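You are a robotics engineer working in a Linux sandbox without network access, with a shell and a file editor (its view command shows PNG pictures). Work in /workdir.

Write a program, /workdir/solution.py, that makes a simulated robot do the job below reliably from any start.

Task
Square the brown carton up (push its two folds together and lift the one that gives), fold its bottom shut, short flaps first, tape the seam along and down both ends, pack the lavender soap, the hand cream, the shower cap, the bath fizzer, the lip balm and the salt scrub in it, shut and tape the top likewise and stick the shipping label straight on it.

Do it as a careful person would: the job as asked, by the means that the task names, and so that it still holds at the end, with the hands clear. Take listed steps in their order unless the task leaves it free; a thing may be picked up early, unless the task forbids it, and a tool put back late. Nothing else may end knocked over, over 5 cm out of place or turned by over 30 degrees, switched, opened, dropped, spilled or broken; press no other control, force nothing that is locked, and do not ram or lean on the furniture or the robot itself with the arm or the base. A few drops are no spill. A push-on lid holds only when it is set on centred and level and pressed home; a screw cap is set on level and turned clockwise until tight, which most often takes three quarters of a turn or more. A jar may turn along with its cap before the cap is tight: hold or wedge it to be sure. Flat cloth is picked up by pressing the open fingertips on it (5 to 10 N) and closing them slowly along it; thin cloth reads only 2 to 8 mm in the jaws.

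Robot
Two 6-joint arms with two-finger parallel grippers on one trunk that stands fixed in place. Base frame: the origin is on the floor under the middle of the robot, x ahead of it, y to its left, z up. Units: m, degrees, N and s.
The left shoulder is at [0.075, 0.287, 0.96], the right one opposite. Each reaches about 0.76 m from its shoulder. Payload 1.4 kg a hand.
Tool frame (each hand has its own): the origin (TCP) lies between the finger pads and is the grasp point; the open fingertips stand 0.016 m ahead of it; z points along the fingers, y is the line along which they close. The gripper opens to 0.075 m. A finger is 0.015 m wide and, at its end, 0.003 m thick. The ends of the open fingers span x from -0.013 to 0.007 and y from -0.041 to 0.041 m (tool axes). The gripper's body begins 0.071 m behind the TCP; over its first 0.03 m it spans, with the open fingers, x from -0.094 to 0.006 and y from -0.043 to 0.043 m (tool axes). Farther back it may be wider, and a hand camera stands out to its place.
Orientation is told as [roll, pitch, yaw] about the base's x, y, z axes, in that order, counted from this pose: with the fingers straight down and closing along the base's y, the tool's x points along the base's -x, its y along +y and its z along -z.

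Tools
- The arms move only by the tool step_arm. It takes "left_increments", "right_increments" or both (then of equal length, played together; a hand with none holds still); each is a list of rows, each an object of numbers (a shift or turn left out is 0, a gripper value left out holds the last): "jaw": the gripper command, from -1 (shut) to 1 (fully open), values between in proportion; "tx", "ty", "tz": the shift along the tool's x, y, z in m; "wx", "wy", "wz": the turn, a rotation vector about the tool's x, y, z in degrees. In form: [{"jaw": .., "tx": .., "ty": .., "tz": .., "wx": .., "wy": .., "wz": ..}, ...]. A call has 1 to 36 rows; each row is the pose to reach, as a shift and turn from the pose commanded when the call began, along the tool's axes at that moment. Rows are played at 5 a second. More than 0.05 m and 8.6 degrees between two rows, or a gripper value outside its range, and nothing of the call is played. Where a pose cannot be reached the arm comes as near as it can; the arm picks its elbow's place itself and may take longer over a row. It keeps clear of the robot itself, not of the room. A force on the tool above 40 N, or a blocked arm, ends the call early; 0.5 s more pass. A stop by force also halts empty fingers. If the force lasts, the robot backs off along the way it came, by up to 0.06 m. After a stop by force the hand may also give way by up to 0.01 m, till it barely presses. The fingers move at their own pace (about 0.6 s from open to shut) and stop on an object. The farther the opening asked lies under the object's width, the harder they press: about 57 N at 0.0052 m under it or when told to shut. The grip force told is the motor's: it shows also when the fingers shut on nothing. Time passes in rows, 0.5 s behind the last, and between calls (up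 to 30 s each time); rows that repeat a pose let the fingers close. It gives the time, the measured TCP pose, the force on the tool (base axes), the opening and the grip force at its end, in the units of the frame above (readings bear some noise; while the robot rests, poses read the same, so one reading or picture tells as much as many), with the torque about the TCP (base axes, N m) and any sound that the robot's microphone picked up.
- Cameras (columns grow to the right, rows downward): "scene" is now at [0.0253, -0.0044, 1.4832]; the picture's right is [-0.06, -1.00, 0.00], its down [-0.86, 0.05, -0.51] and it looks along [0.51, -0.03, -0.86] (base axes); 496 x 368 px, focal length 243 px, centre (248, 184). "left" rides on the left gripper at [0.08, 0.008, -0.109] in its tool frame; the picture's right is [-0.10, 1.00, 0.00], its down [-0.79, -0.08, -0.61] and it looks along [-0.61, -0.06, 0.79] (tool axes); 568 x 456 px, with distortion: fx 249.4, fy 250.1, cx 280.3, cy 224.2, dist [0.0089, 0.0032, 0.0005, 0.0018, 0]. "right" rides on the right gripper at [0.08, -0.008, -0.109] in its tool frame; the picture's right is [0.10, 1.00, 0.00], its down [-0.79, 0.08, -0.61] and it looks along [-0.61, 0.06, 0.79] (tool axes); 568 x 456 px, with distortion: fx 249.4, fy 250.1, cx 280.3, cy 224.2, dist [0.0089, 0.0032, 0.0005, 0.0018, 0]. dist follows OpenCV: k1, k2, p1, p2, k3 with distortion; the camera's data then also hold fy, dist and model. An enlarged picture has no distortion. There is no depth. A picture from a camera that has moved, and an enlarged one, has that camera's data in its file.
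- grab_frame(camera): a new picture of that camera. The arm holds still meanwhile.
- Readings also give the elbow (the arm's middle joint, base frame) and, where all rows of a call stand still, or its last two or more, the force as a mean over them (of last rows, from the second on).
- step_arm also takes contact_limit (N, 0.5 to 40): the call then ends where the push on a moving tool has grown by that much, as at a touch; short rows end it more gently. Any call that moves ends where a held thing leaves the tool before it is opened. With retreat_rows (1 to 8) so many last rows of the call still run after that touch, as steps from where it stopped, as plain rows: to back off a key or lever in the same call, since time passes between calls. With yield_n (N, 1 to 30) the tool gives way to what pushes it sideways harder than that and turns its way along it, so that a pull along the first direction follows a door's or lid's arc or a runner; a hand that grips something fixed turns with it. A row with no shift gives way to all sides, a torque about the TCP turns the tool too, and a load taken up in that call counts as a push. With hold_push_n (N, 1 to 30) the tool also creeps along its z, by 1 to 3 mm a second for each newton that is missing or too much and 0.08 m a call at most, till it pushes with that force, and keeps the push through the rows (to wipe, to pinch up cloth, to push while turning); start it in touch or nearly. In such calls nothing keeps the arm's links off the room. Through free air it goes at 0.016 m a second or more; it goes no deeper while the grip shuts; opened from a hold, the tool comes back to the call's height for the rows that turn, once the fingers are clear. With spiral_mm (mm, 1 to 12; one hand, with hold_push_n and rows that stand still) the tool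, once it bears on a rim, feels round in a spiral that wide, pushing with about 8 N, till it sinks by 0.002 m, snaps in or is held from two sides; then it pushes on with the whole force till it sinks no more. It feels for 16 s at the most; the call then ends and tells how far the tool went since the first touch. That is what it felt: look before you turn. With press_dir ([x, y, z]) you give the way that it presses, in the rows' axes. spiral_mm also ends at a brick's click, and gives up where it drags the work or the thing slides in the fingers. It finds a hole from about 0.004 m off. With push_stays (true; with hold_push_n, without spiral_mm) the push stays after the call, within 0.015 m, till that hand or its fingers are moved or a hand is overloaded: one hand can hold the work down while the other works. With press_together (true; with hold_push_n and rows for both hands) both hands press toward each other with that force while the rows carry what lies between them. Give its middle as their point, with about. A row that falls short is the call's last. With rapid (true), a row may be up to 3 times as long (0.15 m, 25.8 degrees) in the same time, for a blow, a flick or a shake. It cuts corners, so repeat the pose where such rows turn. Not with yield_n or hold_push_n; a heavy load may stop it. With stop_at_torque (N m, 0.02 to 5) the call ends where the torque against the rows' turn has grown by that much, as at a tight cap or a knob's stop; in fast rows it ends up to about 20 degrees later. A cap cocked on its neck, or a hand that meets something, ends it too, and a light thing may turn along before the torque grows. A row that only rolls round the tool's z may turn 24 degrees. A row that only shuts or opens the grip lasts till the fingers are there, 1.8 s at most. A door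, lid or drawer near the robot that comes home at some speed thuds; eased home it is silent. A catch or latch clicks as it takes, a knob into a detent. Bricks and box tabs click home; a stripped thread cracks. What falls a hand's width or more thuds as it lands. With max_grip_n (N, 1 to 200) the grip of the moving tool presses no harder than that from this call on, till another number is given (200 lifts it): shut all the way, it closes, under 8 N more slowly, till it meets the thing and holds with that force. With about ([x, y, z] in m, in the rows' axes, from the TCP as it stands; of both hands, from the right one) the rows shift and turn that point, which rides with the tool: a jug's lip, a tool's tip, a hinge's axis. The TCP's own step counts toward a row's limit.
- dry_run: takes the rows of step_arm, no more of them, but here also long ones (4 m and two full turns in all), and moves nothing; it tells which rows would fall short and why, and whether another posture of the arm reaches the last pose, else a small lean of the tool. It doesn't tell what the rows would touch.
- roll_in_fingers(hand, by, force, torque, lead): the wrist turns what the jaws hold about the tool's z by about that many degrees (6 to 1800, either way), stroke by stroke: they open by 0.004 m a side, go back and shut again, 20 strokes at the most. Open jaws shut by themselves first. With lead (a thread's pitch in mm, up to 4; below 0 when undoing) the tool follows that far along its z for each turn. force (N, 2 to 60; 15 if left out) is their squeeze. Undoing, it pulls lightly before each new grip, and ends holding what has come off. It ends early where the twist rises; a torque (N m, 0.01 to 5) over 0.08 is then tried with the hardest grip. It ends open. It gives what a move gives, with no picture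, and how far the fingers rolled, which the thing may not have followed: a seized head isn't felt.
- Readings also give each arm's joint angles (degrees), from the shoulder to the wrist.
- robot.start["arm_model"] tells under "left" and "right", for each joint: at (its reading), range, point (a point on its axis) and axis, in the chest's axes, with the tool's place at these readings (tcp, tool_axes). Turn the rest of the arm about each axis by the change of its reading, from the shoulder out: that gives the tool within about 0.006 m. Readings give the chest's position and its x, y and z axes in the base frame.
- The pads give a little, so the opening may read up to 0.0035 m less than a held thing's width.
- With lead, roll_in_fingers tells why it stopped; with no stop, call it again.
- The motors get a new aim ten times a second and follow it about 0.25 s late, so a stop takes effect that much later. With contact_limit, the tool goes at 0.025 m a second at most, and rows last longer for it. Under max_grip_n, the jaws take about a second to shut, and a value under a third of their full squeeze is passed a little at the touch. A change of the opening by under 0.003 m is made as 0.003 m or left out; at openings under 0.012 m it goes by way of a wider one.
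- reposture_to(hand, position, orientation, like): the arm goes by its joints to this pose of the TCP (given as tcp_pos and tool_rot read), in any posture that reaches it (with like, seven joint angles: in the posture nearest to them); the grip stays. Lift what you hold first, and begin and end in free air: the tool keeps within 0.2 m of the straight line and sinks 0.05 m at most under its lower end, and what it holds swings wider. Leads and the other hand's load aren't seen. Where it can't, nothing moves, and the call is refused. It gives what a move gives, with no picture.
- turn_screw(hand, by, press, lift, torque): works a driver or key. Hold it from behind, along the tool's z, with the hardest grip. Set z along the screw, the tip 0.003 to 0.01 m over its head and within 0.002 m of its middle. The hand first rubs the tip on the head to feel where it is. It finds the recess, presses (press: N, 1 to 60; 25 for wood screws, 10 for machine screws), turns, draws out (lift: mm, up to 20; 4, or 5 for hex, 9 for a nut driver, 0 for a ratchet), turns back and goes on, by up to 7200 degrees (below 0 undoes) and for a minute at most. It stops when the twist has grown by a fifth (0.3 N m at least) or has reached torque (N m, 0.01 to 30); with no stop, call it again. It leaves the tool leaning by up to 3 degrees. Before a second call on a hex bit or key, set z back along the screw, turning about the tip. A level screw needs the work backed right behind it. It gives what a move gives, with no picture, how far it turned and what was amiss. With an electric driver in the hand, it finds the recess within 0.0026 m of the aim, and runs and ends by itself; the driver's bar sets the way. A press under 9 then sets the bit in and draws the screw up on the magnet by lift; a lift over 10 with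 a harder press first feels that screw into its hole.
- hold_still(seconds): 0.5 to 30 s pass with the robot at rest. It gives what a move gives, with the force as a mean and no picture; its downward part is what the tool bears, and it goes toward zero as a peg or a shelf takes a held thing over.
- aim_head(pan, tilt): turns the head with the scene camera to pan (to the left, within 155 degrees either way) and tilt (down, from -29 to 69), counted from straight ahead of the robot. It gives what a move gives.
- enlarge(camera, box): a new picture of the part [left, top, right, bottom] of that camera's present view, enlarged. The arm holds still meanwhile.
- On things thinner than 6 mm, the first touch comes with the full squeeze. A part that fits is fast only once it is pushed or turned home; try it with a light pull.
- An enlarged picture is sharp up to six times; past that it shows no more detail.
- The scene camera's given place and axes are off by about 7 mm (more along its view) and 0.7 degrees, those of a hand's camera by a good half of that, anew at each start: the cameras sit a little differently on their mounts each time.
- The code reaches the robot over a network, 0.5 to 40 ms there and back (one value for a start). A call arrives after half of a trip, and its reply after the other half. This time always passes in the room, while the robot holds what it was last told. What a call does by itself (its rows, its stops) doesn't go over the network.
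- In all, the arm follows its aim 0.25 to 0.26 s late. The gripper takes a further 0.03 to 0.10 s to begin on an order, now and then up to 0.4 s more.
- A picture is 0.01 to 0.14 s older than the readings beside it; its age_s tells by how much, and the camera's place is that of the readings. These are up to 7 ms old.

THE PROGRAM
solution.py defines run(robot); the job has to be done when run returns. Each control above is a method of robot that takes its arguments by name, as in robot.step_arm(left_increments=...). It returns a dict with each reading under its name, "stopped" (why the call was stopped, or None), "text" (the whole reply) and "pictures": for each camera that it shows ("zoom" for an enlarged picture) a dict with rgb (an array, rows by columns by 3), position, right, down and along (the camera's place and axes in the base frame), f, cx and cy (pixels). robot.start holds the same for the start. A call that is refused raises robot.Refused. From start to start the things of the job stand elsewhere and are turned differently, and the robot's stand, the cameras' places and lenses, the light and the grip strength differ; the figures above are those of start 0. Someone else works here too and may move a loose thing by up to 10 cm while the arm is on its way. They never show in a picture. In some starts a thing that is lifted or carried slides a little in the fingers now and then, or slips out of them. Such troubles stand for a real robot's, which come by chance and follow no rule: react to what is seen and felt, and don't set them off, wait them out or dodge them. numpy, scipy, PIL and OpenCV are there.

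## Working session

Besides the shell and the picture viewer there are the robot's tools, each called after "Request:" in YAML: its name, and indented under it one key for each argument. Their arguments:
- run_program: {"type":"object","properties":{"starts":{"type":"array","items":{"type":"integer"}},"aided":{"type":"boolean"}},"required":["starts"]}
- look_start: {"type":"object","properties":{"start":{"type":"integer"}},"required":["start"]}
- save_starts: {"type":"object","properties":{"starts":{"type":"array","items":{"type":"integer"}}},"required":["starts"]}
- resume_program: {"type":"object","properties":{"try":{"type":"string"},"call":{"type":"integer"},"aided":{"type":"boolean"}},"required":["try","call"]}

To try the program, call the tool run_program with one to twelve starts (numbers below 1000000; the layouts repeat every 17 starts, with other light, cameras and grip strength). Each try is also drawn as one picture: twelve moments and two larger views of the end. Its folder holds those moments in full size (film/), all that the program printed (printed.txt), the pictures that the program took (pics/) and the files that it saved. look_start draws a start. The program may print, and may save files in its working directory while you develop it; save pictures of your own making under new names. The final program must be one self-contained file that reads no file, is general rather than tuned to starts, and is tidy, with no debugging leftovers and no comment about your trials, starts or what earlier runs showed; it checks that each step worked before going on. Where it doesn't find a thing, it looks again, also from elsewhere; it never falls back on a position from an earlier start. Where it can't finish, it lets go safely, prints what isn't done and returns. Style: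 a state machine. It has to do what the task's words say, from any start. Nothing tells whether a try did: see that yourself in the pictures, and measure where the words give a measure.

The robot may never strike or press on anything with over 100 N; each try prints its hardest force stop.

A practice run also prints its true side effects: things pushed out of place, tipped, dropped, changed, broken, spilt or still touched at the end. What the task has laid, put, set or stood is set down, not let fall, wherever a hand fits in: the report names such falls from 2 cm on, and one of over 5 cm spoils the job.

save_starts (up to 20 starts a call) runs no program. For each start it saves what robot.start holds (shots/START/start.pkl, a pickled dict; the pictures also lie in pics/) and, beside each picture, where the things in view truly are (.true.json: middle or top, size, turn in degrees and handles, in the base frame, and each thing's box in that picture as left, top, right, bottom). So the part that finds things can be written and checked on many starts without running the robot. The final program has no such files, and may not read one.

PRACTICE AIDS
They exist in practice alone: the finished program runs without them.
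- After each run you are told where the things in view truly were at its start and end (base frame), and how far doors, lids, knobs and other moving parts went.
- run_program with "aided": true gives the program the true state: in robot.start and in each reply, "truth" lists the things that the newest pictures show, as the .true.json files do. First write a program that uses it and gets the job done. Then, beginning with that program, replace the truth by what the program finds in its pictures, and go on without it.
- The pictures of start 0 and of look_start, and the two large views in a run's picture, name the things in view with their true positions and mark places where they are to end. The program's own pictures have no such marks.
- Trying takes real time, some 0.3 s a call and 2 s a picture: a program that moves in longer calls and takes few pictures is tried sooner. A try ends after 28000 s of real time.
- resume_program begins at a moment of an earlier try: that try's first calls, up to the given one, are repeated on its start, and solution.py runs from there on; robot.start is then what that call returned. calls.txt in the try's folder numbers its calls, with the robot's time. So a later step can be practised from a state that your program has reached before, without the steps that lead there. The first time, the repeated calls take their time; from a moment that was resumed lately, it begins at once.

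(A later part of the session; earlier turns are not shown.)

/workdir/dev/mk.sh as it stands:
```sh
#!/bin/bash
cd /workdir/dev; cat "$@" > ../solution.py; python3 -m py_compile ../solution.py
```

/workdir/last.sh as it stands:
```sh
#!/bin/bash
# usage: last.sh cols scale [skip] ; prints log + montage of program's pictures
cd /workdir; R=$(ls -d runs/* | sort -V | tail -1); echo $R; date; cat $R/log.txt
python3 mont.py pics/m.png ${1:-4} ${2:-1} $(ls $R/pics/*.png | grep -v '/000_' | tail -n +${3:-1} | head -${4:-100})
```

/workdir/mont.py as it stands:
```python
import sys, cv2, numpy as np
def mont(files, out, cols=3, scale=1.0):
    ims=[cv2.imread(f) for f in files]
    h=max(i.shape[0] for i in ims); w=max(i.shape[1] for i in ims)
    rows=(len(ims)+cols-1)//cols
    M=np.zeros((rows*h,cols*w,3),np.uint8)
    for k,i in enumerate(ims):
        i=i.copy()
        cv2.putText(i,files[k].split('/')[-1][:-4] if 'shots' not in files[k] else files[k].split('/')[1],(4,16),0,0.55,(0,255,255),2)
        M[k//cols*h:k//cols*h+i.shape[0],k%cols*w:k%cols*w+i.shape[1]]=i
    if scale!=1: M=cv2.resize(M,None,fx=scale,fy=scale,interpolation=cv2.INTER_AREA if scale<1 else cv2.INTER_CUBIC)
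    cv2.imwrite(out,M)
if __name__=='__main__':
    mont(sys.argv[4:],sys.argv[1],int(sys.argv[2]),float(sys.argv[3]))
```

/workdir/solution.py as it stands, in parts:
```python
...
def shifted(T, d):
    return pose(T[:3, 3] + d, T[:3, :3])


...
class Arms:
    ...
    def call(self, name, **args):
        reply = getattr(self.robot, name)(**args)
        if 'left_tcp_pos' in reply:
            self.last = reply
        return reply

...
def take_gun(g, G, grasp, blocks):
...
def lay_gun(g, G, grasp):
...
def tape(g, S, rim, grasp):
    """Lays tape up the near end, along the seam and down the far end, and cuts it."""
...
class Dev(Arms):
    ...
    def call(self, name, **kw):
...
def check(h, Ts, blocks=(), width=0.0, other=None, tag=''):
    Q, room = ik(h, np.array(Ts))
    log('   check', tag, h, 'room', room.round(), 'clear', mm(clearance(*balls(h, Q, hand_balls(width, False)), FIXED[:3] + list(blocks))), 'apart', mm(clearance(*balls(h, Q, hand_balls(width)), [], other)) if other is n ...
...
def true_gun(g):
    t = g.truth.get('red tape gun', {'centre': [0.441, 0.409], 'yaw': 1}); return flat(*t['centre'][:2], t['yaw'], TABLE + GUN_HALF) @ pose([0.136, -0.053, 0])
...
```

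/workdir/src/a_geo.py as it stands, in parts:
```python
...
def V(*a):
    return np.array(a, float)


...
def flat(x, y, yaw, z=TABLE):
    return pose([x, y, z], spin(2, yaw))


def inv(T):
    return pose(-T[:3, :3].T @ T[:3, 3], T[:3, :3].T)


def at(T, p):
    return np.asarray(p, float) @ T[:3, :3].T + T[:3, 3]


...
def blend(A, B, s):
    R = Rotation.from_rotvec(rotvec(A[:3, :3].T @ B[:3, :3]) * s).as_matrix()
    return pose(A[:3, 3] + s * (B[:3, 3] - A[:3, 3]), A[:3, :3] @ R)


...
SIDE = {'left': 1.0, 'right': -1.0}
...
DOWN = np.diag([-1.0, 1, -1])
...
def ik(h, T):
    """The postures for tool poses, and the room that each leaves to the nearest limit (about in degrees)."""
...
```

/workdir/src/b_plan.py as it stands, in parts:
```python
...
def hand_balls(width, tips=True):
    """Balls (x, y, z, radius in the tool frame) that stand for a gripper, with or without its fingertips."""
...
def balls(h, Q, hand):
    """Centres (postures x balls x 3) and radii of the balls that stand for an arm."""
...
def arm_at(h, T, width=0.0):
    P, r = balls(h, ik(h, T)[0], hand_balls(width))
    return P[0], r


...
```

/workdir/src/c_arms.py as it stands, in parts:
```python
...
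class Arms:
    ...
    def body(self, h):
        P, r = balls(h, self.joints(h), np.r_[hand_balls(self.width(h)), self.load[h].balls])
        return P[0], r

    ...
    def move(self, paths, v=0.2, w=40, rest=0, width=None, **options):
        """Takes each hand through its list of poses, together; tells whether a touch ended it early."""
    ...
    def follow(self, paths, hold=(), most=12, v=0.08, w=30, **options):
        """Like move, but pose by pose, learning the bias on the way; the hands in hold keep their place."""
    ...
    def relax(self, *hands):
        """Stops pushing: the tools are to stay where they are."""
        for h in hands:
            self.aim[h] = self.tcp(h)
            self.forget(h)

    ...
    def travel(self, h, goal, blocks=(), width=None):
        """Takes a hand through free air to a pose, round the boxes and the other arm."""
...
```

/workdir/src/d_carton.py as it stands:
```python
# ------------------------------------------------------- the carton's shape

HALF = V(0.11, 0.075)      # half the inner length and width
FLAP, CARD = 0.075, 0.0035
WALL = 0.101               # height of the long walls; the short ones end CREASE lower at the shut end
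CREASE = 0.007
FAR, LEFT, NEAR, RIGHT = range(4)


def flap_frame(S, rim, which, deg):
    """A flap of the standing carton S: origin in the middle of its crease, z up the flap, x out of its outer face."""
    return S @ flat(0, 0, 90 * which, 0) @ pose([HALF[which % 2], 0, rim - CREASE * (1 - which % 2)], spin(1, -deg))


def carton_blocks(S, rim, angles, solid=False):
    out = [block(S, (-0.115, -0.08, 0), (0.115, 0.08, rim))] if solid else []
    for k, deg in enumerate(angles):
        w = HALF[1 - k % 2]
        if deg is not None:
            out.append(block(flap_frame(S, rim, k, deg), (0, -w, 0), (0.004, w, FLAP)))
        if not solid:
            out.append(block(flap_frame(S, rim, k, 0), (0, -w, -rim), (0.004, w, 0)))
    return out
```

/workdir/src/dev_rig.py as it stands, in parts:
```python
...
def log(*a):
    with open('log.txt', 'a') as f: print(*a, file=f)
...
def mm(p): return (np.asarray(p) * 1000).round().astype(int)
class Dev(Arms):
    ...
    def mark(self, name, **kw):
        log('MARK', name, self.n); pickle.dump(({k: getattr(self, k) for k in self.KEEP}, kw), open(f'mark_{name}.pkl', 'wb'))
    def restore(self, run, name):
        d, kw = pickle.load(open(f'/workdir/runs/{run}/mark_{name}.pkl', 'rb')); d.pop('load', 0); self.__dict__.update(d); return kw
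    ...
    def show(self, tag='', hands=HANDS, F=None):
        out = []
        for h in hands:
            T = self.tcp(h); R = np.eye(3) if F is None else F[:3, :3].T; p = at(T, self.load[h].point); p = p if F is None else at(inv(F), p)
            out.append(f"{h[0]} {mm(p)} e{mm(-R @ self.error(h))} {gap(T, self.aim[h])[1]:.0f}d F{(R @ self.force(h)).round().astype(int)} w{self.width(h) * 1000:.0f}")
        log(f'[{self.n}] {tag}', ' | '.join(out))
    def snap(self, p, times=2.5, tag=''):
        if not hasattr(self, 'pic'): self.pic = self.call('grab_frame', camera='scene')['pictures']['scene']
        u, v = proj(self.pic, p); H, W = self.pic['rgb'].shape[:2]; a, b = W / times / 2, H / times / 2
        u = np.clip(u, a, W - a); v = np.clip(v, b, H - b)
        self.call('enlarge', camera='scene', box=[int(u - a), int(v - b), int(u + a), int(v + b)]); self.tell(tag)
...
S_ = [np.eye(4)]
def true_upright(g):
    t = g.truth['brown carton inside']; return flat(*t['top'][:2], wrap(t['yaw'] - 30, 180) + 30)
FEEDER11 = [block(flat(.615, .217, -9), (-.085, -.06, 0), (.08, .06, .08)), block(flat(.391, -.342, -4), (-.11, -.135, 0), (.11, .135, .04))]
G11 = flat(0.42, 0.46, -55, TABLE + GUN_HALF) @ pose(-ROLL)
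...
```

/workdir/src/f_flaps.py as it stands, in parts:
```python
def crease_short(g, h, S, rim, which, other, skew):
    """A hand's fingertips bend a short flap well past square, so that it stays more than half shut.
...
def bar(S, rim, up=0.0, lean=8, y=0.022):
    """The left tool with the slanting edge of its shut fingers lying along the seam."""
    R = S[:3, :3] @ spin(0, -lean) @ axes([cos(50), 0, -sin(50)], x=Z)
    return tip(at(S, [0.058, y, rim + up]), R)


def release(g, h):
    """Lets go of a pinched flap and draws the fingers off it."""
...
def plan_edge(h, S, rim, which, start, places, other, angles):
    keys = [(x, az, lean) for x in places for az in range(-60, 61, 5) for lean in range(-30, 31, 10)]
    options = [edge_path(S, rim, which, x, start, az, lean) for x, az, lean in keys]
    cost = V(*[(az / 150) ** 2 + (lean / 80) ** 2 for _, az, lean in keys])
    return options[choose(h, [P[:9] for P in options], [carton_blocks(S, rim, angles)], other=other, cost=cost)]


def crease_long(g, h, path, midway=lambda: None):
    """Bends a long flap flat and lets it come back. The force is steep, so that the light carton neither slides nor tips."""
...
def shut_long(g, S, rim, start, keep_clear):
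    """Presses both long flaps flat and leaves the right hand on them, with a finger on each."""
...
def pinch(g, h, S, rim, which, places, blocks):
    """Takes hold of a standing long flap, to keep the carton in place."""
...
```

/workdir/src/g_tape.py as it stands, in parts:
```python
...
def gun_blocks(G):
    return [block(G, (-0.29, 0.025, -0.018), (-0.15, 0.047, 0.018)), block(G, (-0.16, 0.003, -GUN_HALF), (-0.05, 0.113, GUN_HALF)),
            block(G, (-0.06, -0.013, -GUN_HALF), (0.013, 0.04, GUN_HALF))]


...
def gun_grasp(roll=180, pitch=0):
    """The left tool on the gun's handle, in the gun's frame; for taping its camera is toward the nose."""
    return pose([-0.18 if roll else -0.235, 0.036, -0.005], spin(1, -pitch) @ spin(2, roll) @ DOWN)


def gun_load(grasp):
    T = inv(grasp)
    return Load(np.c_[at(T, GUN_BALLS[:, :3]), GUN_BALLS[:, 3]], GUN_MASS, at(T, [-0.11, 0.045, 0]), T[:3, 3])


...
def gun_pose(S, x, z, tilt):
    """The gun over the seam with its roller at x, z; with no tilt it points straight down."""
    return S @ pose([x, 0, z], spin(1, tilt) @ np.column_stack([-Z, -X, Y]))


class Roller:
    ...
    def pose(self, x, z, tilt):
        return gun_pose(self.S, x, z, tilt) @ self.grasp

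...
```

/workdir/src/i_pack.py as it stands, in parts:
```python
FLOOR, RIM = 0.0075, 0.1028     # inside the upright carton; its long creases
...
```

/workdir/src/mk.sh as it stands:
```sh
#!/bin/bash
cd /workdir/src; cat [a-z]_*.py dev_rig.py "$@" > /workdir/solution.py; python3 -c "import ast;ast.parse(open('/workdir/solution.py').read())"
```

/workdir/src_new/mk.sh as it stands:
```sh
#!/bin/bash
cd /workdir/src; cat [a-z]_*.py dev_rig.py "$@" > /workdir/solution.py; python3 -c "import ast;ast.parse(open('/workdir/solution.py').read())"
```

View /workdir/pics/m.png

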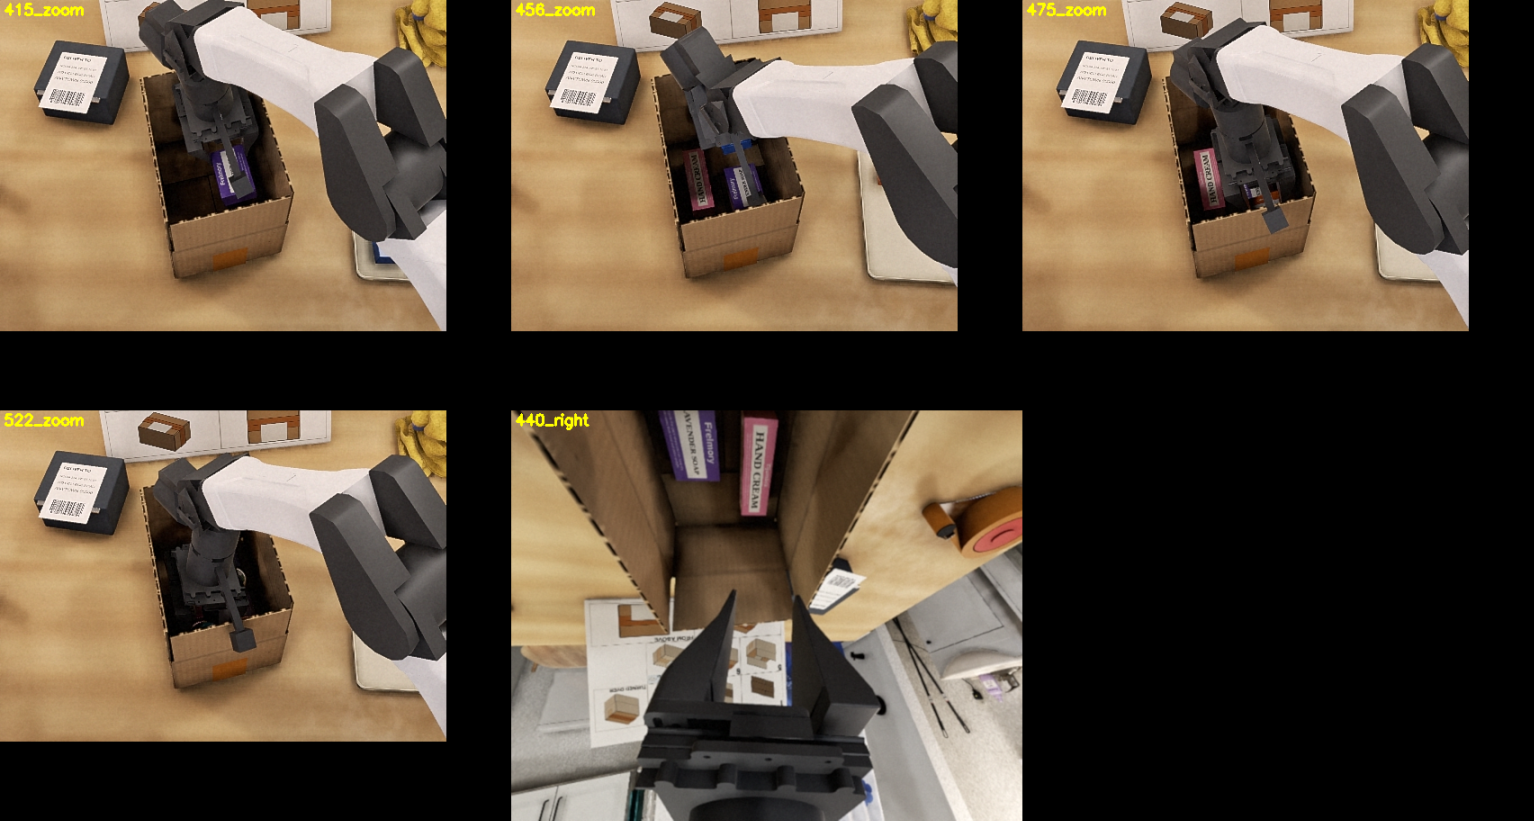

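```bash
cd /workdir; ls runs/047_start11; for r in 042 043 047 048 051; do echo "## $r"; f=$(ls runs/${r}_start11/*.py 2>/dev/null | head -1); [ -n "$f" ] && sed -n '/^def trial/,$p' $f; done
```

```text
calls.txt
film
film.png
log.txt
mark_four.pkl
pics
printed.txt
solution.py
states.pkl
truth.pkl
## 042
def trial(g):
    g.old('030_start11',66); g.snap(V(.4,0,.92)); S=true_stand(g,73.7); rim=0.176; C=at(S,Z*rim)
    S=S@pose([-0.075*cos(73.7),-0.003,0]); g.relax('right'); g.push['right']=-3*Z
    crease_short(g,'left',S,rim,FAR,0,15); g.snap(C); S=true_stand(g,90)
    pinch(g,'left',S,rim,LEFT,(0.02,0.04,0.06,0.08),carton_blocks(S,rim,(65,0,0,0),True)); release(g,'right'); g.snap(C); S=true_stand(g,90)
    crease_short(g,'right',S,rim,NEAR,62,0); g.snap(C); 
    release(g,'left'); g.snap(C); S=true_stand(g,90); g.mark('two',S=S)
    low=bar(S,rim,-0.012); out=[bar(S,rim,0.02,10),shifted(bar(S,rim,0.07,20),S[:3,1]*0.015),shifted(bar(S,rim,0.12,35),S[:3,1]*0.04)]
    O=[arm_at('left',low)]*7+[arm_at('left',out[-1])]*4
    P=long_path(g,'right',S,rim,RIGHT,0.03,O,0)
    blocks=carton_blocks(S,rim,(65,0,65,0),True)
    g.travel('right',P[0],blocks,width=0)
    check('left',[low]+out,carton_blocks(S,rim,(None,0,None,35)),other=g.body('right'))
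    g.travel('left',bar(S,rim,0.05,10),blocks,width=0)
    g.follow({'left':[bar(S,rim,0.03,8),bar(S,rim,0.01),low,low]}); g.show('bar',F=S); g.snap(C); g.peek('right')
    for a,b in ((1,4),(4,7)):
        g.follow({'right':P[a:b]},hold=['left']); g.show(b,F=S); g.snap(C)
    g.relax('left'); g.move({'left':out},v=0.08); g.show('out',F=S); g.snap(C)
    g.follow({'right':P[7:]}); g.show('L1',F=S); g.snap(C)
    g.push['right']=-Z*15; g.follow({'right':[P[-1]]*2}); g.show('L1',F=S); g.snap(C); g.mark('L1',S=S)
## 043
def trial(g):
    g.old('030_start11',66); g.snap(V(.4,0,.92)); S=true_stand(g,73.7); rim=0.176; C=at(S,Z*rim)
    S=S@pose([-0.075*cos(73.7),-0.003,0]); g.relax('right'); g.push['right']=-3*Z
    crease_short(g,'left',S,rim,FAR,0,15); g.snap(C); S=true_stand(g,90)
    pinch(g,'left',S,rim,LEFT,(0.02,0.04,0.06,0.08),carton_blocks(S,rim,(65,0,0,0),True)); release(g,'right'); g.snap(C); S=true_stand(g,90)
    crease_short(g,'right',S,rim,NEAR,62,0); g.snap(C); 
    release(g,'left'); g.snap(C); S=true_stand(g,90); g.mark('two',S=S)
    blocks=carton_blocks(S,rim,(65,0,65,0),True)
    g.travel('right',long_path(g,'right',S,rim,RIGHT,0.02,[arm_at('left',bar(S,rim))],0)[0],blocks,width=0)
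    g.travel('left',bar(S,rim,0.05,10,0.015),blocks,width=0)
    g.follow({'left':[bar(S,rim,0.03,8,0.018),bar(S,rim,0.01),bar(S,rim,-0.012),bar(S,rim,-0.012)]},v=0.05); g.show('bar',F=S); g.snap(C); S=true_stand(g,90)
    out=[bar(S,rim,0.01,10),bar(S,rim,0.04,15,0.025),bar(S,rim,0.08,25,0.04),bar(S,rim,0.12,35,0.06)]
    P=long_path(g,'right',S,rim,RIGHT,0.02,[g.body('left')]*8+[arm_at('left',T) for T in out],0)
    for a,b in ((0,4),(4,6),(6,8)):
        g.follow({'right':P[a:b]},hold=['left']); g.show(b,F=S); g.snap(C)
    for k in range(4):
        g.follow({'left':out[k],'right':P[8+k]}); g.show('out',F=S); g.snap(C)
    g.push['right']=-Z*15; g.follow({'right':[P[-1]]*2}); g.show('L1',F=S); g.snap(C); g.mark('L1',S=S)
## 047
def trial(g):
    S=g.restore('043_start11','two')['S']; rim=0.176; C=at(S,Z*rim); S_[0]=S
    blocks=carton_blocks(S,rim,(65,0,65,-10),True)
    P=plan_edge('right',S,rim,RIGHT,-10,(0.05,0.065,0.08),arm_at('left',bar(S,rim)),[None]*4)
    g.travel('right',P[0],blocks,width=0)
    g.travel('left',bar(S,rim,0.05,10,0.015),blocks,width=0)
    g.follow({'left':[bar(S,rim,0.03,8,0.018),bar(S,rim,0.01),bar(S,rim,-0.008)]},v=0.05); g.show('bar',F=S); g.snap(C)
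    out=[bar(S,rim,0.01,10),bar(S,rim,0.04,15,0.025),bar(S,rim,0.08,25,0.04),bar(S,rim,0.12,35,0.06)]
    crease_long(g,'right',P,lambda: g.move({'left':out},v=0.08)); g.snap(C); S=true_stand(g,90)
    g.travel('right',pose([0.35,-0.3,1.0],DOWN),carton_blocks(S,rim,(90,0,90,30),True)); g.snap(C)
    P=plan_edge('left',S,rim,LEFT,0,(-0.04,0,0.04),g.body('right'),[None,None,None,30])
    g.travel('left',P[0],carton_blocks(S,rim,(90,0,90,30),True),width=0)
    crease_long(g,'left',P); g.snap(C); S=true_stand(g,90); g.mark('four',S=S)
    shut_long(g,S,rim,33,[block(S,(-0.25,-0.032,rim-0.07),(0.0,0.3,rim+0.3))]); g.show('held',F=S); g.snap(C); S=true_stand(g,90); g.mark('held',S=S)
    t=g.truth['tape gun'] if 'tape gun' in g.truth else None; log([k for k in g.truth], t)
## 048
def trial(g):
    S=g.restore('047_start11','four')['S']; rim=0.176; C=at(S,Z*rim); S_[0]=S
    blocks=carton_blocks(S,rim,(None,48,None,31),True)
    g.travel('left',pose([0.25,0.25,1.02],DOWN),blocks); g.snap(V(.4,.5,.77)); G=true_gun(g)
    take_gun(g,G,gun_grasp(0),blocks); g.call('hold_still',seconds=0.6); g.show('lifted'); log(g.last['left_force'],g.last['left_wrist_torque']); g.snap(V(.4,.5,.77))
    G2=flat(0.42,0.46,-55,TABLE+GUN_HALF)@pose(-ROLL)
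    g.move({'left':[shifted(blend(G,G2,s),0.03*Z)@gun_grasp(0) for s in (.33,.66,1)]}); lay_gun(g,G2,gun_grasp(0)); g.snap(V(.4,.5,.77))
    g.travel('left',pose([0.25,0.25,1.02],DOWN),blocks); g.snap(V(.4,.5,.77)); G3=G2; log(G2,true_gun(g)); g.mark('turned',S=S,G=G3)
    Gs=gun_pose(S,-0.07,rim+.015,0); P,r=balls('left',ik('left',Gs@gun_grasp())[0],np.r_[hand_balls(.02),gun_load(gun_grasp()).balls])
    shut_long(g,S,rim,35,(P[0],r)); g.show('held',F=S); g.snap(C); S=true_stand(g,90); g.mark('held',S=S,G=G3)
    blocks=carton_blocks(S,rim,[None]*4,True)
    take_gun(g,G3,gun_grasp(),blocks); g.call('hold_still',seconds=0.6); g.show('lifted'); log(g.last['left_force'],g.last['left_wrist_torque']); g.snap(V(.4,.5,.77))
    g.travel('left',gun_pose(S,-0.15,rim-0.04,0)@gun_grasp(),blocks); g.show('ready',F=S);  g.settle('left'); g.show('ready',F=S); g.snap(C,1.8); log(g.last['left_force'],g.last['left_wrist_torque']); g.mark('ready',S=S,G=G3)
## 051
def trial(g):
    d=g.restore('048_start11','ready'); S=S_[0]=d['S']; rim=0.176; C=at(S,Z*rim); g.load['left']=gun_load(gun_grasp())
    tape(g,S,rim,gun_grasp()); g.peek('left')
    g.relax('right'); g.move({'right':shifted(g.aim['right'],Z*.05-Y*.03)},v=.06)
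    box=carton_blocks(S,rim,[None]*4,True)
    g.travel('right',PARK['right'],box); g.snap(C,3)
    G=flat(0.42,0.46,-55,TABLE+GUN_HALF)@pose(-ROLL)
    g.travel('left',shifted(G@gun_grasp(),Z*.1),box+[block(flat(.6,.22,-9),(-.08,-.06,0),(.08,.06,.08))])
    lay_gun(g,G,gun_grasp()); g.snap(G[:3,3],2); g.mark('taped',S=S)
```

```bash
cd /workdir; sed -i 's/^CREASE = 0.007/CREASE = 0.005/' src/d_carton.py; cat >> src/f_flaps.py <<'E'


def drag_standing(g, S, goal):
    """The right hand, which holds a long flap, slides the carton along the table."""
    held = inv(S) @ g.aim['right']
    g.push['right'] = np.zeros(3)
    g.follow({'right': [blend(S, goal, s) @ held for s in (0.25, 0.5, 0.75, 1, 1)]}, v=0.05, w=20, most=5)
    g.relax('right')
    g.push['right'] = -3 * Z


def crease_longs(g, S, rim, look, blocks):
    """The left fingers hold both short flaps down till the right long flap is over them; then the left one is bent, too."""
    carton = blocks + carton_blocks(S, rim, (65, 0, 65, -10), True)
    path = plan_edge('right', S, rim, RIGHT, -10, (0.05, 0.065, 0.08), arm_at('left', bar(S, rim)), [None] * 4)
    g.travel('right', path[0], carton, width=0)
    g.travel('left', bar(S, rim, 0.05, 10, 0.015), carton, width=0)
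    g.follow({'left': [bar(S, rim, 0.03, 8, 0.018), bar(S, rim, 0.01), bar(S, rim, -0.008)]}, v=0.05)
    g.show('bar', F=S); g.snap(at(S, Z * rim))  # dev
    out = [bar(S, rim, 0.01, 10), bar(S, rim, 0.04, 15, 0.025), bar(S, rim, 0.08, 25, 0.04), bar(S, rim, 0.12, 35, 0.06)]
    crease_long(g, 'right', path, lambda: g.move({'left': out}, v=0.08))
    g.travel('right', ASIDE['right'], blocks + carton_blocks(S, rim, (90, 0, 90, 30), True))
    S = look()
    path = plan_edge('left', S, rim, LEFT, 0, (-0.04, 0, 0.04), g.body('right'), [None, None, None, 30])
    g.travel('left', path[0], blocks + carton_blocks(S, rim, (90, 0, 90, 30), True), width=0)
    crease_long(g, 'left', path)
E
cat >> src/c_arms.py <<'E'
ASIDE = {h: pose([0.3, 0.33 * s, 1.0], DOWN) for h, s in SIDE.items()}
E
cat > src/x1.py <<'E'
def trial(g):
    g.restore('060_start11','packed'); blocks=FEEDER11+gun_blocks(G11); S=true_upright(g); rim=RIM
    def look():
        g.snap(V(.42,0,.85)); c=g.truth['brown carton']; S=flat(*c['centre'][:2],c['yaw'])@pose([0,-.0768,0]); S_[0]=S; log('S',mm(S[:3,3]),c['yaw']); return S
    pinch(g,'right',S,rim,RIGHT,(-0.02,0,0.02),blocks+carton_blocks(S,rim,(0,0,0,0),True))
    drag_standing(g,S,flat(.42,-.005,33)); S=look(); g.mark('placed')
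    crease_short(g,'left',S,rim,FAR,0,0); S=look()
    pinch(g,'left',S,rim,LEFT,(0.02,0.04,0.06,0.08),blocks+carton_blocks(S,rim,(65,0,0,0),True)); release(g,'right'); S=look()
    crease_short(g,'right',S,rim,NEAR,62,0)
    release(g,'left'); S=look(); g.mark('two')
    crease_longs(g,S,rim,look,blocks); S=look(); g.mark('four')
    Gs=gun_pose(S,-0.07,rim+.015,0); P,r=balls('left',ik('left',Gs@gun_grasp())[0],np.r_[hand_balls(.02),gun_load(gun_grasp()).balls])
    shut_long(g,S,rim,35,(P[0],r)); S=look(); g.mark('held')
E
src/mk.sh x1.py
```

```text
(no output)
```

Request:
resume_program:
  try: "060_start11"
  call: 468
  aided: true

```text
start 11: the program ran to its end; ended at 781 s after 132 calls; force stops 0; side effects: pc carton back top is still touched; pc carton front top is still touched; picture: runs/061_start11/film.png
truly, at the start (base frame, m): lavender soap middle [0.336, -0.424, 0.758], turned -1.0 degrees; brown carton inside top [0.382, 0.14, 0.818], turned -79.0 degrees; hand cream middle [0.356, -0.34, 0.759], turned -7.0 degrees; shower cap middle [0.342, -0.254, 0.757], turned -1.0 degrees; bath fizzer middle [0.457, -0.262, 0.762], turned -7.0 degrees; lip balm middle [0.459, -0.347, 0.754], turned -4.0 degrees; salt scrub middle [0.441, -0.428, 0.762], turned -4.0 degrees; shipping label middle [0.589, 0.221, 0.815], turned -99.0 degrees; brown carton front bottom flap middle [0.339, 0.132, 0.742], turned to 0.0 degrees (shut 90.0, open 0.0); brown carton back bottom flap middle [0.367, -0.015, 0.751], turned to 0.0 degrees (shut 90.0, open 0.0); brown carton left bottom flap middle [0.336, 0.167, 0.748], turned to 0.0 degrees (shut 90.0, open 0.0); brown carton right bottom flap middle [0.377, -0.049, 0.744], turned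 to -0.0 degrees (shut 90.0, open 0.0); gift tray middle [0.391, -0.342, 0.745], turned -4.0 degrees; brown carton back wall middle [0.454, 0.001, 0.751], turned to 178.0 degrees (shut 90.0, open 0.0); brown carton left wall middle [0.419, 0.183, 0.748], turned to 2.0 degrees (shut 90.0, open 0.0); brown carton right wall middle [0.461, -0.034, 0.744], turned to 2.0 degrees (shut 90.0, open 0.0)
truly, at the end (base frame, m): brown carton middle [0.38, 0.059, 0.792], turned 36.0 degrees; shipping label middle [0.589, 0.221, 0.815], turned -99.0 degrees; brown carton back top flap middle [0.449, -0.034, 0.843], turned to 90.3 degrees (shut 90.0, open 0.0); brown carton right top flap middle [0.486, 0.04, 0.839], turned to 90.0 degrees (shut 90.0, open 0.0); brown carton front top flap middle [0.402, 0.028, 0.843], turned to 90.3 degrees (shut 90.0, open 0.0); brown carton left top flap middle [0.366, -0.046, 0.839], turned to 90.0 degrees (shut 90.0, open 0.0); brown carton back wall middle [0.472, -0.065, 0.792], turned to 90.9 degrees (shut 90.0, open 0.0); brown carton right wall middle [0.516, 0.062, 0.792], turned to 89.1 degrees (shut 90.0, open 0.0); brown carton front bottom flap middle [0.402, 0.028, 0.742], turned to 90.0 degrees (shut 90.0, open 0.0); brown carton left wall middle [0.335, -0.069, 0.792], turned to 89.1 degrees (shut 90.0, open 0.0); label feeder middle [0.615, 0.217, 0.777], turned -99.0 degrees; gift tray middle [0.391, -0.342, 0.745], turned -4.0 degrees; carton leaflet middle [0.837, -0.002, 0.873], turned -82.0 degrees
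truly, parts that move: brown carton front bottom flap turns from 90 (shut) to 0 (open) degrees: 0 at the start, 0 to 90.2 on the way, 90 at the end; brown carton back bottom flap turns from 90 (shut) to 0 (open) degrees: 0 at the start, 0 to 90.2 on the way, 90 at the end; brown carton left bottom flap turns from 90 (shut) to 0 (open) degrees: 0 at the start, 0 to 89.7 on the way, 89.7 at the end; brown carton right bottom flap turns from 90 (shut) to 0 (open) degrees: -0 at the start, -0 to 89.9 on the way, 89.7 at the end; brown carton back wall turns from 90 (shut) to 0 (open) degrees: 178 at the start, 90.9 to 178 on the way, 90.9 at the end; brown carton left wall turns from 90 (shut) to 0 (open) degrees: 2 at the start, 2 to 89.1 on the way, 89.1 at the end; brown carton right wall turns from 90 (shut) to 0 (open) degrees: 2 at the start, 2 to 89.1 on the way, 89.1 at the end; brown carton back top flap turns from 90 (shut) to 0 (open) degrees: 0.7 at the start, -0.3 to 90.3 on the way, 90.3 at the end
```

```bash
cd /workdir; ./last.sh 6 0.5 1
```

```text
runs/061_start11
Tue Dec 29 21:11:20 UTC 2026
   choose right 50 room 34 clear 18 apart 462
       [380  58 792]y33t90 bB=90 bT=0 bw=92 fT=1 lT=-1 rT=-0 rw=88
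S [422  -6 740] 33.0
MARK placed 479
   trace left 15.1 17/16 18/9 19/12 20/14 22/13 23/12 25/23 28/24 25/13 18/19 24/10 9/14 17/12 20/5
   check  left room [15. 16. 17. 20. 22. 22. 20. 16.] clear [108 110 111 115 117 117 114 109] apart [10  8  9 15 13 12 17  9]
[482] -3 l [123 -35 152] e[5 1 0] 1d F[-3  4 -1] w40 | r [ 22 -74 153] e[1 0 0] 0d F[ 5  0 -1] w3
       [380  57 793]y33t90 bB=90 bT=0 bw=92 fT=1 lT=-1 rT=4 rw=88
[485] 13 l [109 -37 154] e[ 6 -1  2] 1d F[-5  4 -2] w40 | r [ 22 -74 153] e[0 0 0] 0d F[-5  0 -4] w3
       [379  56 792]y33t90 bT=-0 bw=92 fT=1 lT=-1 rB=90 rT=12 rw=88
[489] 45 l [ 70 -38 142] e[-5 -2  2] 2d F[-1 -4 -2] w40 | r [ 21 -73 153] e[0 0 0] 0d F[ 0  0 -3] w3
       [378  56 792]y33t90 bT=-0 bw=92 fT=1 lT=-1 rB=90 rT=46 rw=88
[494] 90 l [ 48 -12 104] e[-8 -3  1] 2d F[-3  5 -2] w0 | r [ 21 -74 152] e[0 0 0] 0d F[5 0 0] w3
       [378  56 792]y33t90 bB=90 bT=-0 bw=92 fT=1 rB=90 rT=87 rw=88
[498] 131 l [61  4 64] e[-5  4 -2] 2d F[3 2 0] w0 | r [ 23 -74 152] e[1 0 0] 0d F[ 4 -1 -1] w3
       [379  57 792]y33t90 bB=90 bT=-0 bw=92 fB=90 rB=90 rT=131 rw=88
       [380  57 792]y33t90 bT=0 bw=92 fT=1 lT=-1 rB=90 rT=67 rw=88
S [422  -7 740] 33.0
   choose left 31 room 19 clear 18 apart 33
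   choose right 5 room 35 clear 134 apart 34
       [380  57 792]y33t90 bT=0 bw=92 fT=1 lT=-1 rB=90 rT=67 rw=88
S [422  -7 740] 33.0
   trace right 3.5 38/28 40/20 42/21 44/25 45/25 44/19 45/19 47/17 50/19 50/15 59/16 48/15 51/12 54/8
   check  right room [38. 40. 42. 44. 46. 42. 45. 49.] clear [30 36 41 45 48 37 39 40] apart [46 41 36 31 25 28 22 13]
[511] -3 l [ 84  82 153] e[2 1 0] 0d F[-1 -1  0] w3 | r [-120   36  149] e[-3  0 -2] 1d F[1 0 2] w40
       [381  58 792]y33t90 bT=0 fT=1 lB=90 lT=3 lw=88 rT=67 rw=88
[514] 13 l [ 83  81 153] e[1 0 1] 0d F[-1 -3  0] w3 | r [-110   38  150] e[-7  2 -2] 2d F[ 5  1 -1] w40
       [381  58 792]y33t90 bT=0 fT=1 lT=14 lw=88 rB=90 rT=67 rw=88
[518] 45 l [ 84  80 153] e[ 2 -1  1] 0d F[-4  1 -2] w3 | r [-73  36 142] e[2 0 2] 1d F[6 0 0] w40
       [382  59 792]y33t90 bT=0 bw=92 fT=1 lT=46 lw=88 rT=67 rw=88
[523] 90 l [ 83  81 153] e[1 0 0] 1d F[-1 -3  0] w3 | r [-46  10 108] e[10  1  5] 2d F[ 1 -2 -2] w0
       [381  57 792]y33t90 bT=0 bw=92 fB=90 fT=1 lT=85 lw=88 rT=67
[527] 131 l [ 84  82 153] e[2 1 1] 1d F[ 0 -1  1] w3 | r [-66  -4  64] e[ 0 -4 -2] 1d F[-3 -1 -2] w0
       [381  57 792]y34t90 bB=90 bw=92 fB=90 fT=1 lT=133 lw=88 rT=67
   choose left 6 room 19 clear 127 apart 56
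       [381  57 792]y33t90 bT=0 bw=92 fT=1 lT=68 lw=88 rT=67 rw=88
S [423  -7 740] 33.0
MARK two 532
   choose right 60 room 11 clear 17 apart 23
[537] bar l [ 61  20 100] e[ 3 -2  5] 1d F[ 0 -2 -4] w0 | r [ 67 -48 219] e[1 1 3] 1d F[ 3 -1  0] w0
       [381  57 792]y33t90 bT=0 bw=92 fB=90 fT=1 rB=90 rT=95 rw=88
[547] 24 l [ 61  20 100] e[ 3 -2  5] 1d F[-1  0 -5] w0 | r [ 63  -4 169] e[-3  1 -7] 1d F[  2  -3 -10] w0
       [381  57 792]y33t90 bT=37 bw=92 fB=90 fT=1 rB=90 rT=95 rw=88
[552] 52 l [ 56  62 212] e[ -2   2 -10] 2d F[1 3 1] w0 | r [ 64  20 148] e[-2 -5 -6] 2d F[ 4  0 -5] w0
       [380  59 792]y34t90 bT=57 bw=92 fT=-1 lT=86 rB=90 rT=89 rw=88
[556] 86 l [ 56  62 212] e[ -2   2 -11] 2d F[1 3 0] w0 | r [ 63  36 104] e[-2 -5  2] 2d F[  4   2 -11] w0
       [379  60 792]y34t90 bT=87 bw=92 fB=90 fT=-1 rB=90 rT=90 rw=88
       [378  62 792]y35t90 bT=42 bw=92 fT=-1 lT=84 rB=90 rT=88 rw=88
S [422  -1 740] 35.0
   choose left 360 room 28 clear 22 apart 310
[570] 24 l [  4  19 180] e[-1 -1  6] 2d F[  1  -1 -18] w0 | r [-286 -199  242] e[ 3  1 -2] 1d F[-1  1  0] w0
       [378  62 792]y35t90 bT=41 bw=91 fB=90 fT=25 lT=85 rT=87 rw=89
[574] 52 l [  5  -9 154] e[0 0 2] 1d F[ 2 -2 -4] w0 | r [-286 -199  242] e[ 3  1 -2] 1d F[-1  0 -1] w0
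       [378  62 792]y35t90 bB=90 bT=41 bw=91 fT=53 lT=88 rT=87 rw=89
[578] 86 l [  4 -23 112] e[0 3 8] 1d F[ -1  -7 -12] w0 | r [-286 -199  242] e[ 3  1 -2] 1d F[0 0 0] w0
       [378  61 792]y35t90 bB=90 bT=39 bw=91 fT=82 lT=89 rT=89 rw=89
       [378  61 792]y35t90 bT=39 bw=91 fT=43 lT=87 lw=89 rT=87 rw=89
S [422  -2 740] 35.0
MARK four 581
   choose right 28 room 36 clear 21 apart 16
[[-0.4132 -0.766   0.4924]
 [-0.4924  0.6428  0.5868]
 [-0.766   0.     -0.6428]] 0.06534040072813732
   trace left 0.0 45/33 47/32 48/30 50/27 51/24 51/21 51/15
[589] L2 l [-49  23 106] e[ 1  2 -3] 1d F[  1  -1 -10] w0 | r [-286 -198  242] e[ 2  1 -2] 1d F[-1  0  0] w0
       [380  59 792]y36t90 bT=39 bw=91 fB=90 fT=90 lT=90 lw=89 rT=90
[595] both l [-48  23 106] e[ 2  2 -3] 1d F[  0   0 -10] w0 | r [ 30   1 107] e[ 1  0 -6] 0d F[ -1   1 -15] w66
       [380  59 792]y36t90 bT=90 bw=91 fT=90 lT=90 lw=89 rT=90 rw=89
       [380  59 792]y36t90 bB=90 bT=90 bw=91 fT=90 lT=90 rT=90 rw=89
S [425  -3 740] 36.0
MARK held 600
```

```bash
cd /workdir; ls -l --time-style=full-iso runs/061_start11/solution.py runs/061_start11/log.txt runs/061_start11/mark_*| cut -c30-; cat > src/x1.py <<'E'
def trial(g):
    g.restore('061_start11','held'); blocks=FEEDER11; rim=RIM
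    def look():
        g.snap(V(.42,0,.85)); c=g.truth['brown carton']; S=flat(*c['centre'][:2],c['yaw'])@pose([0,-.0768,0]); S_[0]=S; log('S',mm(S[:3,3]),c['yaw']); return S
    S=look(); box=blocks+carton_blocks(S,rim,[None]*4,True); G=true_gun(g)
    take_gun(g,G,gun_grasp(),box)
    P=gun_pose(S,-0.15,rim-0.02,0)@gun_grasp(); check('left',[gun_pose(S,-0.143,rim-z,0)@gun_grasp() for z in (0,.03,.06)])
    g.travel('left',P,box); g.mark('ready')
    tape(g,S,rim,gun_grasp())
    g.relax('right'); g.move({'right':shifted(g.aim['right'],Z*.05)},v=.06)
    g.travel('right',ASIDE['right'],box)
    g.travel('left',shifted(G11@gun_grasp(),Z*.1),box)
    lay_gun(g,G11,gun_grasp()); S=look(); g.mark('taped',S=S)
    g.call('aim_head',pan=0,tilt=25); del g.pic; g.snap(V(.83,0,.87),3)
E
src/mk.sh x1.py
```

```text
5 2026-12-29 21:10:21.445096514 +0000 runs/061_start11/log.txt
0 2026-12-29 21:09:23.404820353 +0000 runs/061_start11/mark_four.pkl
3 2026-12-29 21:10:21.445316414 +0000 runs/061_start11/mark_held.pkl
4 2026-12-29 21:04:13.863604483 +0000 runs/061_start11/mark_placed.pkl
0 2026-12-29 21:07:20.655164660 +0000 runs/061_start11/mark_two.pkl
4 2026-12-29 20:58:39.120318726 +0000 runs/061_start11/solution.py
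```

Request:
resume_program:
  try: "061_start11"
  call: 600
  aided: true

```text
start 11: the program ran to its end; ended at 874 s after 63 calls; force stops 0; side effects: none; picture: runs/062_start11/film.png
truly, at the start (base frame, m): lavender soap middle [0.336, -0.424, 0.758], turned -1.0 degrees; brown carton inside top [0.382, 0.14, 0.818], turned -79.0 degrees; hand cream middle [0.356, -0.34, 0.759], turned -7.0 degrees; shower cap middle [0.342, -0.254, 0.757], turned -1.0 degrees; bath fizzer middle [0.457, -0.262, 0.762], turned -7.0 degrees; lip balm middle [0.459, -0.347, 0.754], turned -4.0 degrees; salt scrub middle [0.441, -0.428, 0.762], turned -4.0 degrees; shipping label middle [0.589, 0.221, 0.815], turned -99.0 degrees; brown carton front bottom flap middle [0.339, 0.132, 0.742], turned to 0.0 degrees (shut 90.0, open 0.0); brown carton back bottom flap middle [0.367, -0.015, 0.751], turned to 0.0 degrees (shut 90.0, open 0.0); brown carton left bottom flap middle [0.336, 0.167, 0.748], turned to 0.0 degrees (shut 90.0, open 0.0); brown carton right bottom flap middle [0.377, -0.049, 0.744], turned to -0.0 degrees (shut 90.0, open 0.0); gift tray middle [0.391, -0.342, 0.745], turned -4.0 degrees; brown carton back wall middle [0.454, 0.001, 0.751], turned to 178.0 degrees (shut 90.0, open 0.0); brown carton left wall middle [0.419, 0.183, 0.748], turned to 2.0 degrees (shut 90.0, open 0.0); brown carton right wall middle [0.461, -0.034, 0.744], turned to 2.0 degrees (shut 90.0, open 0.0)
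truly, at the end (base frame, m): brown carton middle [0.378, 0.058, 0.792], turned 36.0 degrees; shipping label middle [0.589, 0.221, 0.815], turned -99.0 degrees; red tape gun middle [0.4, 0.492, 0.769], turned -55.0 degrees; gift tray middle [0.391, -0.342, 0.745], turned -4.0 degrees; brown carton left top flap middle [0.365, -0.047, 0.839], turned to 90.0 degrees (shut 90.0, open 0.0); brown carton left wall middle [0.334, -0.07, 0.792], turned to 89.0 degrees (shut 90.0, open 0.0); brown carton back top flap middle [0.448, -0.034, 0.843], turned to 90.3 degrees (shut 90.0, open 0.0); brown carton back wall middle [0.471, -0.065, 0.792], turned to 91.0 degrees (shut 90.0, open 0.0); label feeder middle [0.615, 0.217, 0.777], turned -99.0 degrees; brown carton front top flap middle [0.401, 0.027, 0.843], turned to 90.3 degrees (shut 90.0, open 0.0)
truly, parts that move: brown carton front bottom flap turns from 90 (shut) to 0 (open) degrees: 0 at the start, 0 to 90.1 on the way, 90 at the end; brown carton back bottom flap turns from 90 (shut) to 0 (open) degrees: 0 at the start, 0 to 90.1 on the way, 90 at the end; brown carton left bottom flap turns from 90 (shut) to 0 (open) degrees: 0 at the start, 0 to 0 on the way, 0 at the end; brown carton right bottom flap turns from 90 (shut) to 0 (open) degrees: -0 at the start, -0 to 89.8 on the way, 89.7 at the end; brown carton back wall turns from 90 (shut) to 0 (open) degrees: 178 at the start, 90.9 to 178 on the way, 91 at the end; brown carton left wall turns from 90 (shut) to 0 (open) degrees: 2 at the start, 2 to 89.1 on the way, 89 at the end; brown carton right wall turns from 90 (shut) to 0 (open) degrees: 2 at the start, 2 to 89.1 on the way, 89 at the end; brown carton back top flap turns from 90 (shut) to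 0 (open) degrees: 0.7 at the start, -0.3 to 90.3 on the way, 90.3 at the end
```

```bash
cd /workdir; ./last.sh 3 1 1
```

```text
runs/062_start11
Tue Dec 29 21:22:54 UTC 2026
       [380  59 792]y36t90 bT=90 fT=90 lw=89 rT=90 rw=89
S [425  -3 740] 36.0
[609] gun l [357 512 747] e[-3 -2 -1] 1d F[ 0 -1 -1] w22
   check  left room [36. 27. 19.] clear [48 37 36] apart 
MARK ready 612
   call 618 | heard: rip
[618] [-0.126  0.043  0.   ] l [-130   -3   44] e[-4 -3  1] 1d F[5 1 2] w22 | r [ 24   5 107] e[-3  2 -6] 1d F[  0   0 -14] w66
[619] [-0.126  0.043  0.   ] l [-129   -2   44] e[-4 -2  2] 1d F[3 1 0] w22 | r [ 24   5 107] e[-3  2 -6] 1d F[ -1   0 -14] w66
[620] [-0.126  0.063  0.   ] l [-129   -7   69] e[ 0 -7  6] 2d F[4 2 3] w22 | r [ 24   5 107] e[-3  2 -6] 1d F[  0   0 -14] w66
   call 621 | heard: snap, rip
[621] [-0.126  0.083  0.   ] l [-129   -3   85] e[ 0 -3  2] 1d F[3 2 3] w22 | r [ 24   5 107] e[-3  2 -6] 1d F[ -1   0 -15] w66
[622] [-0.126  0.097  0.   ] l [-128    0   99] e[1 0 2] 1d F[2 2 2] w22 | r [ 24   5 107] e[-3  2 -6] 1d F[  1   0 -14] w66
[623] ('hover', (-0.108, 0.1203, 0)) l [-109   -2  125] e[ 3 -2  4] 1d F[ 0 -2 -1] w22 | r [ 24   5 107] e[-3  2 -6] 1d F[ -1   0 -14] w66
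[624] [-0.105  0.118  0.   ] l [-109    6  114] e[-1  6 -4] 1d F[ 0 -1 -3] w22 | r [ 24   5 107] e[-3  2 -6] 1d F[  0   0 -15] w66
[625] [-0.105  0.118  0.   ] l [-110    2  114] e[-1  2 -4] 1d F[ 0 -1 -4] w22 | r [ 24   5 107] e[-3  2 -6] 1d F[  0   1 -14] w66
   call 626 | heard: rip
[626] [-0.088  0.118  0.   ] l [-89   0 115] e[3 0 1] 1d F[ 1  1 -2] w22 | r [ 24   5 107] e[-3  2 -6] 1d F[  0   0 -15] w66
   call 627 | heard: rip
[627] [-0.07   0.118  0.   ] l [-74   0 116] e[0 0 2] 0d F[ 2 -1 -5] w22 | r [ 24   5 107] e[-3  2 -6] 1d F[  0   0 -14] w66
[628] [-0.07   0.118  0.   ] l [-74   0 116] e[0 0 2] 0d F[ 0  0 -7] w22 | r [ 24   5 107] e[-3  2 -6] 1d F[  1   0 -14] w66
   choose right 2838 room 18 clear 10 apart 9000
   call 634 | heard: rip
[634] [-0.04   0.118  8.   ] l [-41   0 115] e[3 0 1] 0d F[ 1 -2 -5] w22 | r [  9 -55 111] e[-1  3  0] 2d F[  1   0 -14] w0
   call 635 | heard: rip
[635] [-0.01   0.118 19.   ] l [-15   2 114] e[-2  2  0] 1d F[ 2 -2 -6] w22 | r [  9 -55 111] e[-1  3  0] 2d F[  1  -1 -14] w0
   call 636 | heard: rip
[636] [ 0.02   0.118 30.   ] l [ 13   1 113] e[-3  1 -1] 1d F[ 2 -1 -6] w22 | r [  9 -55 111] e[-1  3  0] 2d F[  1   0 -13] w0
   call 637 | heard: rip
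[637] [ 0.05   0.118 42.   ] l [ 44   1 112] e[-2  1 -2] 1d F[ 4 -2 -6] w22 | r [  9 -55 111] e[-1  3  0] 2d F[  2  -1 -14] w0
   call 638 | heard: rip
[638] [ 0.075  0.118 52.   ] l [ 72  -1 111] e[ 1 -1 -3] 1d F[ 3 -3 -5] w22 | r [  9 -55 111] e[-1  3  0] 2d F[  0  -1 -14] w0
   call 639 | heard: rip
[639] [ 0.098  0.118 62.   ] l [ 95   1 112] e[ 1  1 -2] 0d F[ 3 -3 -6] w22 | r [  9 -55 111] e[-1  3  0] 2d F[  1  -1 -15] w0
[640] [ 0.106  0.118 62.   ] l [104   1 111] e[ 2  1 -3] 0d F[ 1  0 -3] w22 | r [  9 -55 111] e[-1  3  0] 2d F[  1   0 -13] w0
[641] ('hover', (np.float64(0.1275), 0.09280000000000001, 62)) l [129  -7  98] e[ 5 -7  9] 1d F[ 2 -1 -2] w22 | r [  9 -55 111] e[-1  3  0] 2d F[  1   1 -14] w0
[642] [ 0.126  0.091 62.   ] l [112  -2 104] e[-10  -2  17] 4d F[ 1 -1 -1] w22 | r [  9 -55 111] e[-1  3  0] 2d F[  1  -1 -13] w0
[643] [ 0.126  0.091 62.   ] l [111  -5 105] e[-11  -5  18] 4d F[-7  0 -4] w22 | r [  9 -55 111] e[-1  3  0] 2d F[  0   1 -14] w0
[644] [ 0.126  0.068 62.   ] l [111 -14 105] e[  0 -14  42] 7d F[ -6  -3 -11] w22 | r [  9 -55 111] e[-1  3  0] 2d F[  0   0 -14] w0
[645] [ 0.126  0.048 62.   ] l [117 -27  99] e[  6 -27  55] 12d F[ -8  -2 -18] w22 | r [  9 -55 111] e[-1  3  0] 2d F[  0  -1 -14] w0
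[646] [ 0.126  0.031 62.   ] l [122 -29  89] e[ 11 -29  63] 16d F[-11  -1 -19] w24 | r [  9 -55 111] e[-1  3  0] 2d F[  0   0 -13] w0
   call 647 | heard: snap, rip
[647] [ 0.126  0.031 62.   ] l [114   6  22] e[ 3  6 -5] 3d F[-2  1  1] w22 | r [  9 -55 111] e[-1  3  0] 2d F[  1   1 -13] w0
[648] [ 0.128  0.031 50.   ] l [114  12  13] e[  1  12 -13] 4d F[-8  1  3] w22 | r [  9 -55 111] e[-1  3  0] 2d F[  0   1 -14] w0
[649] [ 0.13   0.029 40.   ] l [122  -2  24] e[ 6 -2 -1] 1d F[-6  3  1] w22 | r [  9 -55 111] e[-1  3  0] 2d F[  1   0 -14] w0
[650] [ 0.134  0.027 33.   ] l [132  -4  27] e[12 -4  4] 2d F[-4  1  0] w22 | r [  9 -55 111] e[-1  3  0] 2d F[  1   0 -14] w0
   call 651 | heard: snap
[651] ('hover', (np.float64(0.1655), 0.1528, 35)) l [157  -6 153] e[ 6 -6  4] 1d F[-1 -1  2] w22 | r [  9 -55 111] e[-1  3  0] 2d F[  1   0 -13] w0
       [378  58 792]y36t90 bT=90 bw=91 fT=90 lT=90 lw=89 rT=90 red tape gun [400 492 769] y-55 t0 z[740 798]
S [423  -4 740] 36.0
MARK taped 660
       [378  58 792]y36t90 bT=90 fT=90 red tape gun [400 492 769] y-55 t0 z[740 798]
```

```bash
cd /workdir; R=runs/062_start11; ls $R/film $R/pics | tr '\n' ' '; ls -l --time-style=full-iso $R/solution.py $R/log.txt $R/mark_*| cut -c30-; python3 mont.py pics/m.png 2 1.4 $(ls $R/pics/*_zoom.png | tail -2)
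```

```text
runs/062_start11/film: 00_619s.png 01_653s.png 02_688s.png 03_688s.png 04_726s.png 05_766s.png 06_781s.png 07_822s.png 08_866s.png 09_866s.png 10_874s.png 11_874s.png  runs/062_start11/pics: 668_zoom.json 668_zoom.png 669_scene.json 669_scene.png 670_zoom.json 670_zoom.png 730_zoom.json 730_zoom.png 732_scene.json 732_scene.png 733_zoom.json 733_zoom.png 0 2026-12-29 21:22:23.538825416 +0000 runs/062_start11/log.txt
7 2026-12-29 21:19:24.862951384 +0000 runs/062_start11/mark_ready.pkl
7 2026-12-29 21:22:20.980554716 +0000 runs/062_start11/mark_taped.pkl
0 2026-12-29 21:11:53.903471213 +0000 runs/062_start11/solution.py
```

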